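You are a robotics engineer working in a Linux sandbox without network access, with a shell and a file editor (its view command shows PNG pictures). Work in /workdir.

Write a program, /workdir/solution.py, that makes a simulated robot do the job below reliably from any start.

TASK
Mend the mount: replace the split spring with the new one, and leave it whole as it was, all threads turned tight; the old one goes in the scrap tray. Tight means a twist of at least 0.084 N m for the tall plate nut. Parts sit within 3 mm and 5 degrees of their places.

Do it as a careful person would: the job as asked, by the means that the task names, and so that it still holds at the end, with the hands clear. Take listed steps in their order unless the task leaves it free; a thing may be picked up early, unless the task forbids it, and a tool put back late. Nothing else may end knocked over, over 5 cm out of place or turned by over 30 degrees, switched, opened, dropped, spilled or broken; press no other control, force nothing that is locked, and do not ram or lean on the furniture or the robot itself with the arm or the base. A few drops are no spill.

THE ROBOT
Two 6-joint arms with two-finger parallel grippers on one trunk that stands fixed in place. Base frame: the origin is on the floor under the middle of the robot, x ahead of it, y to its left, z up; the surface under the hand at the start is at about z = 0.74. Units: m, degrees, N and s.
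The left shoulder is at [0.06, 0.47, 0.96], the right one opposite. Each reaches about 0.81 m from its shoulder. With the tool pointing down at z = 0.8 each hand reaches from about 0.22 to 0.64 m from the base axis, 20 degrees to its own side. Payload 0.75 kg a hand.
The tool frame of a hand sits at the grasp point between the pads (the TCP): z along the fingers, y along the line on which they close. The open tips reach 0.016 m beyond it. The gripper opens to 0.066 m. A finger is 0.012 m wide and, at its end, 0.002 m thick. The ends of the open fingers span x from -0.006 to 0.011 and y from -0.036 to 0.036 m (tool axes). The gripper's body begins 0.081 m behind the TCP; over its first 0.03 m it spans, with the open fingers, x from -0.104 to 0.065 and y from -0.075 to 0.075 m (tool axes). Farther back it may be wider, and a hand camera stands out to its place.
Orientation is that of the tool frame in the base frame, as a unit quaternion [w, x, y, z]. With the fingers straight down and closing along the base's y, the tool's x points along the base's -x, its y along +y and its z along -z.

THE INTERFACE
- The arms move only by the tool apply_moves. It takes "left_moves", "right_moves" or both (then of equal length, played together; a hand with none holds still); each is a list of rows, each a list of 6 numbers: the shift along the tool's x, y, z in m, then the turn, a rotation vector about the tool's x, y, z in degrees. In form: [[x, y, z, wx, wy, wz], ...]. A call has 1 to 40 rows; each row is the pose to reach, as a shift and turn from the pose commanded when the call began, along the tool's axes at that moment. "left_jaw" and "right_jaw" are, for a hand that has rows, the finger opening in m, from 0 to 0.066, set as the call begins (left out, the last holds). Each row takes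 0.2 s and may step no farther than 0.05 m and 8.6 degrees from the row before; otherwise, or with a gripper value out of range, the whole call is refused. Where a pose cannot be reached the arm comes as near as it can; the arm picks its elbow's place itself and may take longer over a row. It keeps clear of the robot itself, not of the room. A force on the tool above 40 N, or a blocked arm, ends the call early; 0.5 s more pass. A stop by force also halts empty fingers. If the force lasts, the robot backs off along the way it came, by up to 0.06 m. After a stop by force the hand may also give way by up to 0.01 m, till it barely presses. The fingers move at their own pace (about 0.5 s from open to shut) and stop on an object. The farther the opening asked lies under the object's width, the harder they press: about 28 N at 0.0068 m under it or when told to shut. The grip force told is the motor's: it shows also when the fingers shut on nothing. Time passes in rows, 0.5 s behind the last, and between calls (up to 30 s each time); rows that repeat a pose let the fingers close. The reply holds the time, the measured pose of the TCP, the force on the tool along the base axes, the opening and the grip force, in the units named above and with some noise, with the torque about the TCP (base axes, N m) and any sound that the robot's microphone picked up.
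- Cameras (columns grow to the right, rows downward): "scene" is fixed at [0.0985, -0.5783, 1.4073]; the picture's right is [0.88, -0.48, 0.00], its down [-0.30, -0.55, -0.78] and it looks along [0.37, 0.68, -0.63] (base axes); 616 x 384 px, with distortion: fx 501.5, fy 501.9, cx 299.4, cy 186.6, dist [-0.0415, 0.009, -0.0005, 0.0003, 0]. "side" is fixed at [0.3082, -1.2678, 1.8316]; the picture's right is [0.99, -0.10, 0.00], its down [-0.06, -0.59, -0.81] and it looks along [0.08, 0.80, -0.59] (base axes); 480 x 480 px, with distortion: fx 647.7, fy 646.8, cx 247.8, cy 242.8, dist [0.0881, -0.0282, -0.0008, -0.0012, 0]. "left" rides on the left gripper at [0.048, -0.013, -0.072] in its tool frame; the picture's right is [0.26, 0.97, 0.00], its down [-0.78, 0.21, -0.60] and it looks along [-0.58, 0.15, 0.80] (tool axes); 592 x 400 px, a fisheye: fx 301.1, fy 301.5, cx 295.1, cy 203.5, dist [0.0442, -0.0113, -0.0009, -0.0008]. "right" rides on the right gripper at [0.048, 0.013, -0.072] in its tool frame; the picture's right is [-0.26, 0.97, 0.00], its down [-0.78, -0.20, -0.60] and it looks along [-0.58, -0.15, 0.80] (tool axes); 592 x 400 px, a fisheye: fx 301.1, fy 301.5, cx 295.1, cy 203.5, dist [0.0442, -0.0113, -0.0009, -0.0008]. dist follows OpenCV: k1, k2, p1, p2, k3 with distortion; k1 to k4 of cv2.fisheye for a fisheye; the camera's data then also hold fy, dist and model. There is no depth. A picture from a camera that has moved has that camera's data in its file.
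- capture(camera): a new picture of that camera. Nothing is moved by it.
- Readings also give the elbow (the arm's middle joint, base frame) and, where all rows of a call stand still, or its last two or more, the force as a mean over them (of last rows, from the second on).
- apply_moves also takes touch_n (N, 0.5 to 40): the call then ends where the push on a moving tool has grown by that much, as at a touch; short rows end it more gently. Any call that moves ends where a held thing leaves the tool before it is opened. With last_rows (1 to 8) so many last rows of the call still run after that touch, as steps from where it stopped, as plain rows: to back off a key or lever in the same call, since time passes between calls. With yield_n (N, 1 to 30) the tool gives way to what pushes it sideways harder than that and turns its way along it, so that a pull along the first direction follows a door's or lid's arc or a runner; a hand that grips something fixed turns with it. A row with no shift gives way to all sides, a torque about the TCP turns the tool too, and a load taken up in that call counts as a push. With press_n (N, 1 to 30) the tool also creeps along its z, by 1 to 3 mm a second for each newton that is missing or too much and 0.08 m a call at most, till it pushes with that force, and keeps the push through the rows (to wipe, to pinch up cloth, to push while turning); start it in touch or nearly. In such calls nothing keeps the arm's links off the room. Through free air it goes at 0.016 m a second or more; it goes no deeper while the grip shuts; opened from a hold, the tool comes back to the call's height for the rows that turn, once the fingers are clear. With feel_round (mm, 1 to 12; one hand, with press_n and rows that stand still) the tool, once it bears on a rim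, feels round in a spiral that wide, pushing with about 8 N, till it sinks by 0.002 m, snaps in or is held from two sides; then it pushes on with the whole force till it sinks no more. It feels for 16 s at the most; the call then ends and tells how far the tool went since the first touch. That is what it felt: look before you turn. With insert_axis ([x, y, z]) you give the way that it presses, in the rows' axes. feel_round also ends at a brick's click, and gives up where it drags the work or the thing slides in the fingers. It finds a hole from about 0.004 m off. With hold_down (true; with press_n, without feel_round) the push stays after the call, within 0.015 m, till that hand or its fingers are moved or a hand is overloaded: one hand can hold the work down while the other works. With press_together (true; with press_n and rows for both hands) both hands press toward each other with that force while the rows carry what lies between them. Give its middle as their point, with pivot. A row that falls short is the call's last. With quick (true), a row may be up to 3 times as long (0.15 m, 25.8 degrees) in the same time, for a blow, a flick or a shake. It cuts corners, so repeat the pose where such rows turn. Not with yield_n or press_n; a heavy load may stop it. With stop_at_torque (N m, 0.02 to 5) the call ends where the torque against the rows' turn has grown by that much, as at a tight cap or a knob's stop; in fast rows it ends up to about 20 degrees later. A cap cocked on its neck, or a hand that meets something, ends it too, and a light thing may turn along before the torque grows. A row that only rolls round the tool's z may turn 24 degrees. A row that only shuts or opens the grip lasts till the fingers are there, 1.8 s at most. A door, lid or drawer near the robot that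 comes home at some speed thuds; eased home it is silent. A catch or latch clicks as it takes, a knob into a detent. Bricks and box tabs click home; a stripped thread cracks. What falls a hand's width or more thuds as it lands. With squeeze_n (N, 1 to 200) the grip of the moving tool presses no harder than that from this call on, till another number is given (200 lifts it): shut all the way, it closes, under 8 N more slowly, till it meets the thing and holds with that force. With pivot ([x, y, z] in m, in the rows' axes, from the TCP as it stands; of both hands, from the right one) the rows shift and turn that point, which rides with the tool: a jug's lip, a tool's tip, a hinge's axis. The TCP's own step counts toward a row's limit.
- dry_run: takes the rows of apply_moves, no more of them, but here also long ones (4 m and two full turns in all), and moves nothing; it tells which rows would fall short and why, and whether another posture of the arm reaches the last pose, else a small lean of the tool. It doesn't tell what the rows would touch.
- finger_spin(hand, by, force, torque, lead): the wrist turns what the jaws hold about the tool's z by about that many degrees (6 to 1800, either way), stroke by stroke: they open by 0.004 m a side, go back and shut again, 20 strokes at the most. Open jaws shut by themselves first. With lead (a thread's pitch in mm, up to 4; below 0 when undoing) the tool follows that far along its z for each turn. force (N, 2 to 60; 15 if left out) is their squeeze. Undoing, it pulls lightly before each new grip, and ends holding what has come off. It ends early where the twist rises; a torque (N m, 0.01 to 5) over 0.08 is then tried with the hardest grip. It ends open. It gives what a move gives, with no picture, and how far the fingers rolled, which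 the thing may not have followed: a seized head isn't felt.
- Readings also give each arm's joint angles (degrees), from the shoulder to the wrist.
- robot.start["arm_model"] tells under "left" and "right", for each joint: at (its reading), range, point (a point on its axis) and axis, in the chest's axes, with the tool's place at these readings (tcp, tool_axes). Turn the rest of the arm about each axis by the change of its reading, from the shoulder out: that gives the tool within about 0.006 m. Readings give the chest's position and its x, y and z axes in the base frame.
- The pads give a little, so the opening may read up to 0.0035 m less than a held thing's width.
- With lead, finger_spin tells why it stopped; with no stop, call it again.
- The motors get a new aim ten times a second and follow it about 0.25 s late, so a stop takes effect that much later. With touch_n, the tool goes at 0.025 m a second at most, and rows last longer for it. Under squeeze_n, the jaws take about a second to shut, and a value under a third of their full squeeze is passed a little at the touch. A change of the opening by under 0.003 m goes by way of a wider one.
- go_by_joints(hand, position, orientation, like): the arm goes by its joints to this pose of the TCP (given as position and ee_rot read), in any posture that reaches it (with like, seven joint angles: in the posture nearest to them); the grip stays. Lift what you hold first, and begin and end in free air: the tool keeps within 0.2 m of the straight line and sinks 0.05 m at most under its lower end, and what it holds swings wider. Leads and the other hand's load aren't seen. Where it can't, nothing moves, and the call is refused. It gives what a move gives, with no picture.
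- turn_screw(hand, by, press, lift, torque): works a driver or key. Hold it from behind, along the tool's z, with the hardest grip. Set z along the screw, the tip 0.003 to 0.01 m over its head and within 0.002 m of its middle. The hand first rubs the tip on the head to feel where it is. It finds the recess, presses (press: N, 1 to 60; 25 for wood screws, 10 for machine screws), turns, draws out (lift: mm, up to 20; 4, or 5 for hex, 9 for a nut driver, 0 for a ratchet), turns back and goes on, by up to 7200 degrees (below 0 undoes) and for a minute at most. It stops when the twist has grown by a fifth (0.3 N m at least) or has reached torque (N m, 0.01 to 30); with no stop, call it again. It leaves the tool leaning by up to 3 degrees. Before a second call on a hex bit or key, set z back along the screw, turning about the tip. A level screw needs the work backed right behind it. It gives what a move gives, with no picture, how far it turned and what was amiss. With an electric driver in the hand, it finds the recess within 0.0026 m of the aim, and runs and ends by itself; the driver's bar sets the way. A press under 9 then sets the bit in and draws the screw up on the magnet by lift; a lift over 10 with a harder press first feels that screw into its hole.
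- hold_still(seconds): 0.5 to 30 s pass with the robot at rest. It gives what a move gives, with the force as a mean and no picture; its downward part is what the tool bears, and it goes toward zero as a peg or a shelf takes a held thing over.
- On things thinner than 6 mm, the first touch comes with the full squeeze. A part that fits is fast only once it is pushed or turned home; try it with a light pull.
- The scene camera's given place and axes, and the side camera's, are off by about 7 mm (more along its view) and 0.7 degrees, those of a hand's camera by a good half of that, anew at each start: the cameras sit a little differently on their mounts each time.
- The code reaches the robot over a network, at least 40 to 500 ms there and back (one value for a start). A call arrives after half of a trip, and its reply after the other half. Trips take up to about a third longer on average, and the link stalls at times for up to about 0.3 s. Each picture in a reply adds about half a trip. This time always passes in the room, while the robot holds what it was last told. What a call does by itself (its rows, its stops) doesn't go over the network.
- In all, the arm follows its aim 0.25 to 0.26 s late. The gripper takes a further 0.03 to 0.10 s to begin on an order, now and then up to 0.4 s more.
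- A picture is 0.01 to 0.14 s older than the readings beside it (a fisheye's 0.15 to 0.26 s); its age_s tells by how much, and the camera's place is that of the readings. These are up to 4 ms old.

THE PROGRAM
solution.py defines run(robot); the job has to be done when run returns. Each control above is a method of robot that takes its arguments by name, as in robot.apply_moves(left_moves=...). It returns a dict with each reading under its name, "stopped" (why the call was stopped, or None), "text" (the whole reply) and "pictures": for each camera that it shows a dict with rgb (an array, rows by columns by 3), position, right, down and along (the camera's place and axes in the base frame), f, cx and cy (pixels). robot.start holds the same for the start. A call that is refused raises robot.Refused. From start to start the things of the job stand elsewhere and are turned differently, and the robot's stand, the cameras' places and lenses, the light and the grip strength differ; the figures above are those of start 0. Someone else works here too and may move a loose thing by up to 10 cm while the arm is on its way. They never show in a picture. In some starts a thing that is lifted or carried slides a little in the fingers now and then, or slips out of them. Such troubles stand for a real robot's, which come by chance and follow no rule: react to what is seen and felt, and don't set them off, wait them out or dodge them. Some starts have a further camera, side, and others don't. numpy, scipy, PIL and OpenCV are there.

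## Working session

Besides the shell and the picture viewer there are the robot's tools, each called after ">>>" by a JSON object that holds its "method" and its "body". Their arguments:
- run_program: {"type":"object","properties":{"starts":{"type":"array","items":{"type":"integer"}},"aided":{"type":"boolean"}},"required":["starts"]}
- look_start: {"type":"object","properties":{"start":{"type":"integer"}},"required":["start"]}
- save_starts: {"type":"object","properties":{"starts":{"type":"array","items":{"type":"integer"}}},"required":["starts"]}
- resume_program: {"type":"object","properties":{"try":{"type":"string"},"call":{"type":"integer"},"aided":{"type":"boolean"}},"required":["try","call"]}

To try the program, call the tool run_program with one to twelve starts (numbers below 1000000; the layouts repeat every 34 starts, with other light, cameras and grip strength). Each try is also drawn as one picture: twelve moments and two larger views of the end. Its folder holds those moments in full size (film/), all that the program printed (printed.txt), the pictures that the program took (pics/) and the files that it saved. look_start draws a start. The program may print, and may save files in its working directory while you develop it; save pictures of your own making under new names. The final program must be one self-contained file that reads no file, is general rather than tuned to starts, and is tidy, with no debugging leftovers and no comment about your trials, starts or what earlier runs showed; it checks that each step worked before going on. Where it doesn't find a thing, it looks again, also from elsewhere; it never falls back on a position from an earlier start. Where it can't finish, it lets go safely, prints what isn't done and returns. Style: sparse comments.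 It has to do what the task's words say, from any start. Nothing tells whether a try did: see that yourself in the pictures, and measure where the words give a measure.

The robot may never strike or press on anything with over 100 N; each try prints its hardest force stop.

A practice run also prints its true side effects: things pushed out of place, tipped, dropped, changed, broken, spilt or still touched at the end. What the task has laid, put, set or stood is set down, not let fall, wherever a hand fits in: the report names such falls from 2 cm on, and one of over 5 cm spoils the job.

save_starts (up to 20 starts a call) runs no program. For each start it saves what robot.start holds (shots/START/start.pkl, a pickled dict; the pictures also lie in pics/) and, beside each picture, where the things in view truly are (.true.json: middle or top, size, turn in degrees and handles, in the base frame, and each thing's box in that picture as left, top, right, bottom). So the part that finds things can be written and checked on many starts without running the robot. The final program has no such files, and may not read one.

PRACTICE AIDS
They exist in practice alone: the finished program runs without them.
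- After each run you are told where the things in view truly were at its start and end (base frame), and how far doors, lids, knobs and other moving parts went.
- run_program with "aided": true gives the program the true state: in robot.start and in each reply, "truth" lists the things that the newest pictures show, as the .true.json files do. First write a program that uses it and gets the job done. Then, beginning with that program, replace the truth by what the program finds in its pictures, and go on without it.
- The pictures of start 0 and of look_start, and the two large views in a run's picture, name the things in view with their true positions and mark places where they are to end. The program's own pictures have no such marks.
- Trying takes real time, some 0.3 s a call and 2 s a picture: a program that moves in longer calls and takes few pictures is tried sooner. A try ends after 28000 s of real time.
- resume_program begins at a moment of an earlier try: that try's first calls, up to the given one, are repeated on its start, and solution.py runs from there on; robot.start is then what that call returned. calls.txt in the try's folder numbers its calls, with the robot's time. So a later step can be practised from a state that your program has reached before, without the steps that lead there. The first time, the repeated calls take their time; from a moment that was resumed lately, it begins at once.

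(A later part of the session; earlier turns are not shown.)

```bash
cd /workdir; ls; wc -l src/*.py; cat src/e_job.py
```

```text
ba.py
common.py
dbg.py
dev.py
ed.py
exp1.py
exp2.py
fing.py
geo.py
load.py
mk.sh
old
pics
runs
sec.sh
shots
solution.py
src
start0
t1.py
t2.py
t3.py
t4.py
t5.py
tmp
tools.py
vis0.py
   84 src/a_geometry.py
  120 src/b_model.py
  241 src/c_vision.py
  207 src/d_arm.py
  600 src/e_job.py
 1252 total
# ---------------------------------------------------------------- the job

# How far a part may lie from where it is expected, along and about its own axes.
ON_STUD = [1e-3, 1e-3, 0.7, 1e-3, 1e-3, 10]
ON_STUDS = [0.7, 0.7, 0.1, 1e-3, 1e-3, 1]
LOOSE = [3, 3, 1e-3, 1e-3, 1e-3, 6]
NUT_IN_HAND = [2, 0.3, 1e-3, 1e-3, 1e-3, 0.5]
SHEET_IN_HAND = [3, 0.4, 1.5, 0.5, 3, 0.7]

REACH = 576.0                  # the stretch up to which an arm moves finely
CRUISE = 118.0                 # the height of the TCP on its way
SEAT = RAIL_TOP + 2 * SHEET    # where a tight nut stands
THREAD = 2160.0                # the turn from a tight nut to a free one
ROLL_END = 166.0
TIGHT = 2.0                    # the wrist trails its command by this much at about 0.2 N m
LEVELS = (0.0, TRAY_FLOOR, REST_TOP, BASE_TOP, RAIL_TOP, RAIL_TOP + SHEET, SEAT, TABLE)


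def good(score, least, share=0.5):
    return score[0] >= least and score[0] >= share * score[1]


def nut_height(turned):
    """Where a nut stands that is turned so far from tight."""
    return SEAT + PITCH * np.clip(turned, 0, THREAD) / 360


def grasp(body, turn, lean=0.0):
    """The tool's pose in the frame of a body that it grips. A lean lifts the camera's side."""
    tips, middle = dict(nut=(4, 1), plate=(0.5, 3)).get(body.name, (-1.5, 3))
    return flat(0, 0, tips, turn) @ pose(rotation=rot((0, lean, 0)) @ DOWN) @ pose((-middle, 0, -TIP))


def clearance(body):
    return min(66.0, body.size[1] + 10)


class Job:
    def __init__(self, robot):
        self.robot = robot
        self.left, self.right = self.arms = Arm(robot, 'left'), Arm(robot, 'right')
        self.board, self.mount = make_board(), make_mount()
        self.old = make_sheet('split spring', 'steel', 123, 58, flat(0, 0, RAIL_TOP, 90))
        self.new = make_sheet('new spring', 'black', 123, 58, flat(95, -240, REST_TOP, 90))
        self.tray = make_tray(flat(-25, 250, 0))
        self.plates = [make_sheet('plate', 'steel', 58, 24, flat(0, y, RAIL_TOP + SHEET)) for y in (-46, 46)]
        self.nuts = [make_nut(flat(x, y, SEAT)) for x, y in STUDS]
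        self.parts = {self.new: LOOSE, self.tray: LOOSE, self.old: ON_STUDS,
                      **dict.fromkeys(self.plates, ON_STUDS), **dict.fromkeys(self.nuts, ON_STUD)}

    @property
    def bodies(self):
        return [self.board, self.mount, *self.parts]

    def other(self, arm):
        return self.left if arm is self.right else self.right

    def ground(self, points, without):
        """The height of whatever lies at these points."""
        tops = [b.pose[2, 3] + prism.top_over(carry(inv(b.pose), points))
                for b in self.bodies if b is not without for prism in b.prisms]
        return np.maximum(np.max(tops, 0), TABLE)

    # ---- looking

    def find_mount(self, arm, view):
        """Look for the mount anywhere on the table, and tie the arm's readings to it."""
        fits = []
        for place in view.likely_places(self.mount, (450, 0), 320, 750.0, 3):
            for turn in (0, 180):
                view.tool = inv(place @ flat(0, 0, 0, turn)) @ arm.reading
                fixed = [self.mount] + [b for b in self.parts if self.parts[b] in (ON_STUD, ON_STUDS)]
                score = view.fit([self.board] + fixed, dict.fromkeys(fixed), [40, 40, 40, 8, 8, 8], None,
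                                 (16, 14, 10, 6, 4, 3, 3))
                if good(score[self.mount], 150, 0.58):
                    fits.append((score[self.mount][0], view.tool))
        if fits:
            arm.pairs = []
            arm.seen_at(max(fits, key=lambda f: f[0])[1])
        return bool(fits)

    def survey(self, arm):
        """Look for the mount from several places high over the table."""
        for x, y in ((330, 90), (280, 40), (330, 160), (380, 60)):
            self.make_way(arm)
            arm.move(arm.to_world(pose((x, np.copysign(y, arm.points[1, 1]), 980), DOWN)))
            if self.find_mount(arm, arm.view()):
                return
        raise Trouble('the mount was not found')

    def get_bearings(self):
        found = {}
        for arm in self.arms:
            picture = self.robot.start['pictures'][arm.side]
            arm.eye = find_eye(picture, arm.side)
            found[arm] = self.find_mount(arm, View(picture, arm.reading, arm.eye, arm.opening))
            arm.resync()
        for arm in self.arms:
            if not found[arm]:
                self.survey(arm)

    def mount_moved(self, back, arms):
        """Carry what has stayed behind into the mount's new frame."""
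        for body in [self.board] + [b for b in self.parts if self.parts[b] is LOOSE]:
            body.pose = back @ body.pose
        for arm in arms:
            arm.shift_world(back)

    def relocate(self, arm):
        """Find the mount anew."""
        before = pose(arm.to_reading(np.eye(4))[:3, 3], arm.heading.T)
        self.survey(arm)
        back = levelled(inv(pose(arm.to_reading(np.eye(4))[:3, 3], arm.heading.T)) @ before, 0)
        if norm(gap(np.eye(4), back) * [1, 1, 0, 0, 0, 3]) > 25:
            self.mount_moved(back, [self.other(arm)])

    def look(self, arm, subject=None):
        """Take a picture, and correct the arm's pose and that of the parts in view.

        Returns the view and the bodies that showed where they were expected.
        """
        view = arm.view()
        trials = []
        for slack, reaches in ((5, (12, 8, 5, 3)), (12, (40, 28, 20, 14, 8, 5, 3))):
            view.place(arm.tool, arm)
            score = view.fit(self.bodies, {self.mount: None}, [slack, slack, 5, 1.5, 1.5, 2], arm.held, reaches)
            trials.append((score[self.mount][0], view.tool))
        view.place(trials[1][1] if trials[1][0] > 1.15 * trials[0][0] + 15 else arm.tool, arm)
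        before = {b: b.pose for b in self.parts if b is not arm.held}
        slack = {self.mount: None, **{b: self.parts[b] for b in before}}
        score = view.fit(self.bodies, slack, [5, 5, 3, 1.5, 1.5, 1.5], arm.held)
        seen = [b for b in before if good(score[b], 15)]
        if good(score[self.mount], 60, 0.4):
            seen.append(self.mount)
        if self.mount in seen or (subject in seen and score[subject][0] >= 40):
            arm.seen_at(view.tool, self.mount in seen)
        else:
            seen = []
        for body in before:
            if body not in seen:
                body.pose = before[body]
        view.place(arm.tool, arm)
        if arm.held and self.check_grip(arm, view):
            seen.append(arm.held)
        return view, seen

    def check_grip(self, arm, view):
        """Find how the held part lies in the fingers."""
        body, fits = arm.held, []
        steps = [(x, 0) for x in (0, -3, 3, -6, 6)]
        if body.name != 'nut':
            steps += [(x, tilt) for tilt in (-8, 8, -16, 16, -26, 26) for x in (0, -6, 6)]
        for x, tilt in steps:
            body.pose = view.tool @ nudged(arm.grip, (x, 0, 0, 0, tilt, 0))
            score = view.fit(self.bodies, {body: self.parts[body]}, reaches=(7, 5, 3))[body]
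            if good(score, 6, 0.4):
                fits.append((score[0] - 0.3 * score[1], inv(view.tool) @ body.pose))
            if good(score, 40, 0.7):
                break
        if fits:
            arm.grip = max(fits, key=lambda f: f[0])[1]
        body.pose = view.tool @ arm.grip
        return bool(fits)

    def identify(self, arm, view, body, radius):
        """Look in a picture for a part that lies on anything within that distance of its last place."""
        fits, before = [], body.pose
        if arm.held:
            view.hide(arm.held)
        for level in (0.0,) if body is self.tray else LEVELS:
            for place in view.likely_places(body, before[:2, 3], radius, level):
                turn = body.period * round(wrap(yaw_of(before) - yaw_of(place)) / body.period)
                body.pose = place @ flat(0, 0, 0, turn)
                below = self.ground(carry(place, body.footprint((-4, -4))), body) - level
                if (abs(below) < 3).any() and (below > 3).mean() < 0.2:
                    score = view.fit(self.bodies, {body: [6, 6, 1e-3, 1e-3, 1e-3, 20]})[body]
                    if good(score, 15, 0.65):
                        fits.append((score[0] ** 2 / score[1], body.pose))
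        body.pose = max(fits, key=lambda f: f[0])[1] if fits else before
        return bool(fits)

    def search(self, body, arms):
        """Look for a part from several sides, near its last place first."""
        x, y = body.pose[:2, 3]
        for back, aside, height, radius in ((90, 0, 170, 140), (90, 90, 190, 200), (90, -90, 190, 200), (170, 0, 190, 250),
                                            (150, 100, 270, 450), (150, -100, 270, 450)):
            over = pose((np.clip(x - back, -190, -20), np.clip(y + aside, -330, 330), height), DOWN)
            arm = min(arms, key=lambda a: a.stretch(over))
            self.make_way(arm)
            arm.move(over, jaw=None if arm.held else 66)
            view, seen = self.look(arm)
            if self.identify(arm, view, body, radius):
                return
        raise Trouble(f'the {body.name} was not found')

    def spot(self, arm, body):
        """See to it that a part's place is known. False if the arm had to go and search."""
        view, seen = self.look(arm, body)
        if self.parts[body] is not LOOSE:
            if self.mount in seen:
                return True
            self.relocate(arm)
        elif body in seen or self.identify(arm, view, body, 130):
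            return True
        else:
            self.search(body, [arm] if arm.held else self.arms)
        return False

    # ---- moving

    def rise(self, arm):
        if arm.tool[2, 3] < CRUISE - 12:
            arm.move(at_height(arm.tool, CRUISE), pace=15)

    def rest(self, arm):
        home = arm.to_world(pose((260, np.copysign(270, arm.points[1, 1]), 1010), DOWN))
        if norm(arm.tool[:3, 3] - home[:3, 3]) > 40:
            self.rise(arm)
            arm.move(home)

    def make_way(self, arm):
        self.rest(self.other(arm))
        self.rise(arm)

    def travel(self, arm, target, **options):
        """Go to the cruising height over the target."""
        self.make_way(arm)
        arm.move(at_height(target, CRUISE), **options)

    def effort(self, arm, tool):
        """How awkward a pose is: far out, at the end of the wrist's roll, or facing away from the mount."""
        facing = tool[:2, 0] @ tool[:2, 3] / (norm(tool[:2, 3]) + 30)
        excess = max(0.0, arm.stretch(tool) - REACH)
        return 3 * excess - 3 * facing + (excess < 30 and 100 * (abs(arm.roll_for(tool)) > 150))

    def placing(self, arm, body, place, hold):
        """The effort of putting the body there, and its pose; a nut may face any way."""
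        places = [place @ flat(0, 0, 0, turn) for turn in range(0, 360, 60 if body.name == 'nut' else 360)]
        return min(((self.effort(arm, p @ hold), p) for p in places), key=lambda c: c[0])

    def plan(self, body, goal, arms):
        """The effort, the arm and the grasp with which the body is best taken to the goal."""
        choices = []
        for arm in arms:
            for turn in np.arange(0, 360, body.period):
                for lean in (0,) if body.name == 'nut' else range(0, 31, 3):
                    hold = grasp(body, turn, lean)
                    effort = lean + self.effort(arm, body.pose @ hold) + min(self.placing(arm, body, goal, hold)[0], 70)
                    choices.append((effort, arm, hold))
        return min(choices, key=lambda c: c[0])

    def reach_for(self, arm, body, hold):
        """Bring the open fingers round a part. Fails where it has moved."""
        expected = body.pose
        self.travel(arm, body.pose @ hold, jaw=66)
        for height in (24, 0):
            if not self.spot(arm, body) or norm(gap(expected, body.pose)) > 25:
                return False
            target = body.pose @ hold
            if height:
                arm.move(raised(target, height), pace=15, jaw=clearance(body))
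        arm.move(raised(target, 13), pace=5)
        arm.settle(raised(target, 13), 1.8, 4)
        beside = carry(body.pose, [(0, side * (body.size[1] / 2 + 4), 0) for side in (-1, 1)])
        if self.parts[body] is ON_STUD or self.ground(beside, body).max() < body.pose[2, 3] - 2:
            arm.move(target, pace=4)
            arm.settle(target, 1.5, 2)
            return True

        def tips_below(tool):
            return body.pose[2, 3] - carry(tool, (-2.5, 0, TIP))[2]

        touched = arm.touch_down(raised(target, tips_below(target) + 1.5))
        if touched and abs(tips_below(arm.tool)) < 5:
            arm.seen_at(raised(arm.tool, tips_below(arm.tool)), False)
            return True
        return False

    def take_over(self, arm, body):
        """Note a part as held; the fingers have drawn it into their middle."""
        grip = inv(arm.tool) @ body.pose
        across = min((rot(UP * a) @ [0, 1, 0] for a in np.arange(0, 360, body.period)), key=lambda v: -(grip[:3, :3] @ v)[1])
        turn = np.degrees(np.arctan2(-across[0], across[1])) if body.name == 'nut' else 0.0
        R = grip[:3, :3] @ rot(UP * turn)
        R = Rotation.align_vectors([[0, np.sign(R[1, 1]), 0]], [R[:, 1]])[0].as_matrix() @ R
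        arm.held, arm.grip = body, pose(grip[:3, 3] * [1, 0, 1], R)
        self.parts[body] = NUT_IN_HAND if body.name == 'nut' else SHEET_IN_HAND

    def let_go(self, arm, slack, level):
        body = arm.held
        body.pose = levelled(arm.tool @ arm.grip, level)
        arm.held, self.parts[body] = None, slack
        arm.jaws(clearance(body), 2)
        arm.move(raised(arm.tool, 30), pace=8)

    def pick(self, body, goal, arms=None):
        """Grip a part so that it can be taken to the goal. Returns the arm."""
        for _ in range(8):
            _, arm, hold = self.plan(body, goal, arms or self.arms)
            if self.reach_for(arm, body, hold):
                arm.jaws(0, 3)
                if -2.5 < arm.opening - body.size[1] < 0.2:
                    self.take_over(arm, body)
                    return arm
                arm.jaws(clearance(body), 2)
        raise Trouble(f'the {body.name} could not be gripped')

    def lift(self, arm):
        """Draw the held part straight up, easing it where it binds."""
        start = arm.tool
        for _ in range(12):
            height = arm.tool[2, 3] - start[2, 3]
            if height > 24:
                return self.rise(arm)
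            arm.move(raised(start, height + (-3 if arm.bearing < -13 else 10)), pace=4)
        raise Trouble(f'the {arm.held.name} is stuck')

    def set_down(self, arm, place):
        body = arm.held
        place = self.placing(arm, body, place, inv(arm.grip))[1]
        self.travel(arm, place @ inv(arm.grip))
        self.look(arm)
        arm.move(raised(place @ inv(arm.grip), 15), pace=15)
        self.look(arm)
        if not arm.touch_down(place @ inv(arm.grip), 20):
            raise Trouble(f'the {body.name} met nothing to lie on')
        self.let_go(arm, LOOSE, place[2, 3])
        self.spot(arm, body)

    def parking(self, body, near):
        """The free place on the front of the board that is nearest to that point."""
        yaw, margins = (0, (20, 20)) if body.name == 'nut' else (90, (10, 20))
        places = [self.board.pose @ flat(x, y, 0, yaw) for x in range(-135, -70, 10) for y in range(-260, 261, 10)]
        for place in sorted(places, key=lambda p: norm(p[:2, 3] - near)):
            if self.ground(carry(place, body.footprint((2, 2))), body).min() > -1 and \
                    self.ground(carry(place, body.footprint(margins)), body).max() < 1:
                return place
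        raise Trouble(f'there is no room for the {body.name}')

    def fetch(self, body, goal):
        """Lift a part with an arm that can take it to the goal, by way of the board's front if need be."""
        for _ in range(3):
            arm = self.pick(body, goal)
            self.lift(arm)
            hold = inv(arm.grip)
            there = self.placing(arm, body, goal, hold)[1] @ hold
            if arm.stretch(there) < REACH + 20 and (body.name == 'nut' or abs(arm.roll_for(there)) < ROLL_END):
                return arm
            self.set_down(arm, self.parking(body, (-110, np.clip(arm.tool[1, 3], -60, 60))))
        raise Trouble(f'the {body.name} cannot be brought to its place')

    def put_aside(self, body):
        arm = min(self.arms, key=lambda a: a.stretch(body.pose @ grasp(body, 0)))
        near = (-110, np.copysign(30 if body.name == 'nut' else 140, arm.points[1, 1]))
        arm = self.unscrew(body) if self.parts[body] is ON_STUD else self.pick(body, self.parking(body, near), [arm])
        self.lift(arm)
        self.set_down(arm, self.parking(body, near))

    def scrap(self, spring):
        inside = flat(0, 0, TRAY_FLOOR, 90)
        arm = self.fetch(spring, self.tray.pose @ inside)
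        for _ in range(4):
            expected = self.tray.pose
            self.travel(arm, expected @ inside @ inv(arm.grip))
            if self.spot(arm, self.tray) and norm(gap(expected, self.tray.pose)) < 15:
                break
        self.set_down(arm, self.tray.pose @ inside)
        if norm(spring.pose[:2, 3] - self.tray.pose[:2, 3]) > 45 or spring.pose[2, 3] > TRAY_FLOOR + 1:
            raise Dropped('the split spring has missed the tray')

    def slide_mount(self, spring, shift):
        """Draw the whole mount along the board by its spring, with the arm that works most in line."""
        def in_line(arm):
            shoulder = arm.to_world(pose(arm.points[1]))[:2, 3]
            return abs(shift[:2] @ shoulder) / norm(shoulder)

        place = spring.pose
        arm = self.pick(spring, pose(shift) @ place, [max(self.arms, key=in_line)])
        arm.held, start = None, arm.tool
        for _ in range(4):
            arm.move(raised(pose(shift) @ start, 4), pace=2)
            if norm(arm.tool[:2, 3] - start[:2, 3] - shift[:2]) < 5:
                break
        arm.relax()
        back = levelled(start @ arm.grip, 0) @ inv(levelled(arm.tool @ arm.grip, 0))
        arm.held = spring
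        self.let_go(arm, ON_STUDS, RAIL_TOP)
        spring.pose = place
        self.mount_moved(back, self.arms)
        self.spot(arm, spring)

    def draw_near(self):
        """Slide the mount, if need be, till an upright hand reaches every nut with ease."""
        def stretch(shift):
            return max(min(arm.stretch(pose(shift) @ nut.pose @ grasp(nut, 0)) for arm in self.arms) for nut in self.nuts)

        for _ in range(2):
            if stretch(np.zeros(3)) > REACH + 12:
                shifts = np.mgrid[-42:1:3, -42:43:3, 0:1].reshape(3, -1).T.astype(float)
                self.slide_mount(self.old, min(shifts, key=lambda s: norm(s) + 5 * max(0, stretch(s) - REACH)))

    def slide_back(self):
        for _ in range(2):
            if norm(self.board.pose[:2, 3]) > 12:
                self.slide_mount(self.new, self.board.pose[:3, 3])

    # ---- nuts

    def round_nut(self, nut, roll):
        """Bring the open fingers round a nut on its stud, with the wrist rolled about that far."""
        for _ in range(4):
            arm = min(self.arms, key=lambda a: a.stretch(nut.pose @ grasp(nut, 0)))
            hold = min((grasp(nut, a) for a in range(0, 360, 60)), key=lambda h: abs(arm.roll_for(nut.pose @ h) - roll))
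            if self.reach_for(arm, nut, hold):
                return arm
        raise Trouble('a nut was not seen on its stud')

    def regrip(self, arm, nut, angle, turned):
        """Open, roll by a whole number of flats and centre on the nut, which is turned so far from tight."""
        room = ROLL_END - np.sign(angle) * arm.command[5]
        arm.roll(np.sign(angle) * min(abs(angle), room // 60 * 60), jaw=clearance(nut))
        nut.pose = flat(*nut.pose[:2, 3], nut_height(turned), yaw_of(arm.tool))
        self.look(arm)
        arm.settle(nut.pose @ grasp(nut, 180), 1.7, 2, 4)

    def stroke(self, arm, angle):
        """Grip the nut and turn it. Returns how far it went."""
        before = arm.q[5]
        arm.roll(angle, jaw=0)
        return abs(arm.q[5] - before) if arm.opening > 10 else 0.0

    def comes_away(self, arm):
        """Pull lightly at what the fingers hold."""
        command, taken, start = arm.command, arm.taken, arm.tool
        for _ in range(4):
            arm.move(at_height(start, arm.tool[2, 3] + 4))
            if arm.tool[2, 3] > start[2, 3] + 3.5:
                return True
            if arm.bearing < -12:
                break
        arm.send([command])
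        arm.taken = taken
        return False

    def unscrew(self, nut):
        """Turn a nut off its stud. Returns the arm, which holds it."""
        arm = self.round_nut(nut, 135)
        self.regrip(arm, nut, 0, 0)
        turned = self.stroke(arm, -ROLL_END - arm.command[5])
        for _ in range(16):
            flats = round((THREAD + 150 - turned) / 60)
            self.regrip(arm, nut, 60 * ((flats - 1) % 5 + 1) if flats > 2 else 240, turned)
            went = self.stroke(arm, -ROLL_END - arm.command[5])
            turned += went
            if went and turned > THREAD - 60:
                nut.pose = flat(*nut.pose[:2, 3], nut_height(turned), yaw_of(arm.tool))
                self.take_over(arm, nut)
                if self.comes_away(arm):
                    return arm
                arm.held, self.parts[nut] = None, ON_STUD
        raise Trouble('a nut did not come off')

    def start_nut(self, nut, stud):
        """Set a nut on its stud and turn it till the thread has taken. Returns the arm."""
        for _ in range(4):
            arm = self.fetch(nut, flat(*stud, STUD_TOP))
            self.travel(arm, flat(*stud, STUD_TOP, yaw_of(arm.tool @ arm.grip)) @ inv(arm.grip))
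            for _ in range(3):
                arm.roll(-ROLL_END - arm.command[5])
                top = flat(*stud, STUD_TOP, yaw_of(arm.tool @ arm.grip))
                if not self.present(arm, top) or abs(arm.grip[0, 3]) > 3.5:
                    break
                if arm.touch_down(raised(top @ inv(arm.grip), -1), 3):
                    self.look(arm)
                    if norm(nut.pose[:2, 3] - stud) < 2:
                        arm.roll(2 * ROLL_END, pace=15)
                        if not self.comes_away(arm):
                            arm.held, self.parts[nut], nut.pose = None, ON_STUD, top
                            return arm
                arm.move(raised(arm.tool, 12), pace=4)
            self.rise(arm)
            self.set_down(arm, self.parking(nut, stud))
        raise Trouble('a nut did not take')

    def tighten(self, arm):
        """Turn on by small steps till the nut is tight. False if the stroke ends first."""
        while arm.command[5] < ROLL_END - 3 and 10 < arm.opening < 13.3:
            lag = arm.command[5] - arm.q[5]
            if lag > TIGHT:
                return True
            arm.roll(min(np.clip(11 * (TIGHT + 0.25 - lag), 3, 14), ROLL_END - arm.command[5]))
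        return False

    def screw_on(self, nut, stud):
        arm = self.start_nut(nut, stud)
        turned = THREAD - 2 * ROLL_END
        for _ in range(14):
            self.regrip(arm, nut, -300, turned)
            turned -= self.stroke(arm, np.clip(turned - 25, 0, ROLL_END - arm.command[5]))
            if turned < 60 and self.tighten(arm):
                self.regrip(arm, nut, 0, 0)
                if nut.pose[2, 3] < SEAT + 1:
                    nut.pose = at_height(nut.pose, SEAT)
                    arm.move(raised(arm.tool, 25), pace=8)
                    return
        raise Trouble('a nut did not seat')

    # ---- onto the studs

    def present(self, arm, top):
        """Hold a part just over the place where it meets the studs. False if it does not show in the hand."""
        for _ in range(3):
            arm.move(raised(top @ inv(arm.grip), 14), pace=6)
            if self.mount in self.look(arm)[1]:
                break
            self.relocate(arm)
            self.travel(arm, top @ inv(arm.grip))
        arm.move(raised(top @ inv(arm.grip), 5), pace=6)
        _, seen = self.look(arm)
        arm.settle(raised(top @ inv(arm.grip), 5), 0.6, 3)
        return arm.held in seen

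    def ease_over(self, arm, top):
        """Lower a sheet onto the studs, and shift it till they enter its holes."""
        if arm.touch_down(raised(top @ inv(arm.grip), -1), 4):
            self.look(arm)
            for _ in range(4):
                if (arm.tool @ arm.grip)[2, 3] > STUD_TOP - 4:
                    arm.move(at_height(top @ inv(arm.grip), arm.tool[2, 3] - (arm.bearing < 6)), pace=2)
        return (arm.tool @ arm.grip)[2, 3] < STUD_TOP - 4

    def put_on(self, body, seat):
        top = at_height(seat, STUD_TOP)
        arm = self.fetch(body, seat)
        self.travel(arm, top @ inv(arm.grip))
        self.look(arm)
        for _ in range(10):
            self.present(arm, top)
            if self.ease_over(arm, top):
                arm.touch_down(at_height(seat @ inv(arm.grip), arm.tool[2, 3] - 3), 30)
                self.look(arm)
                if body.pose[2, 3] < seat[2, 3] + 4 and norm(gap(body.pose, seat)[3:]) < 6:
                    self.let_go(arm, ON_STUDS, seat[2, 3])
                    body.pose = seat
                    return
        raise Trouble(f'the {body.name} did not go over the studs')

    # ---- the whole

    def persist(self, step, body, *details):
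        """Do a step with a part, and take the part up again whenever it slips away."""
        for _ in range(5):
            try:
                return step(body, *details)
            except Dropped as trouble:
                print(trouble)
                for arm in self.arms:
                    if arm.held:
                        body.pose, arm.held = levelled(arm.tool @ arm.grip, 0), None
                    self.rise(arm)
                self.parts[body] = LOOSE
                self.search(body, self.arms)
        raise Trouble(f'the {body.name} keeps slipping away')

    def steps(self):
        steps = [('finding the mount', self.get_bearings), ('bringing it within reach', self.draw_near)]
        steps += [(f'taking off a {body.name}', self.persist, self.put_aside, body) for body in self.nuts + self.plates]
        steps += [('scrapping the split spring', self.persist, self.scrap, self.old),
                  ('fitting the new spring', self.persist, self.put_on, self.new, self.old.pose)]
        steps += [('fitting a plate', self.persist, self.put_on, plate, plate.pose) for plate in self.plates]
        steps += [('screwing on a nut', self.persist, self.screw_on, nut, stud) for nut, stud in zip(self.nuts, STUDS)]
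        return steps + [('sliding the mount back', self.slide_back)]

    def withdraw(self):
        """Put down whatever is held, and take both hands clear."""
        for arm in self.arms:
            try:
                if arm.held:
                    self.lift(arm)
                    self.set_down(arm, self.parking(arm.held, arm.tool[:2, 3]))
            except Trouble as trouble:
                print(trouble)
            if arm.reply[arm.side + '_gripper_force'] > 5:
                arm.held = None
                arm.jaws(min(66, arm.opening + 12), 2)
        for arm in self.arms:
            self.rest(arm)


def run(robot):
    job = Job(robot)
    steps = job.steps()
    try:
        while steps:
            _, step, *details = steps[0]
            step(*details)
            steps.pop(0)
    except (Trouble, robot.Refused) as trouble:
        print(f'Stopped: {trouble}. Not done: {"; ".join(step[0] for step in steps)}.')
    job.withdraw()
```

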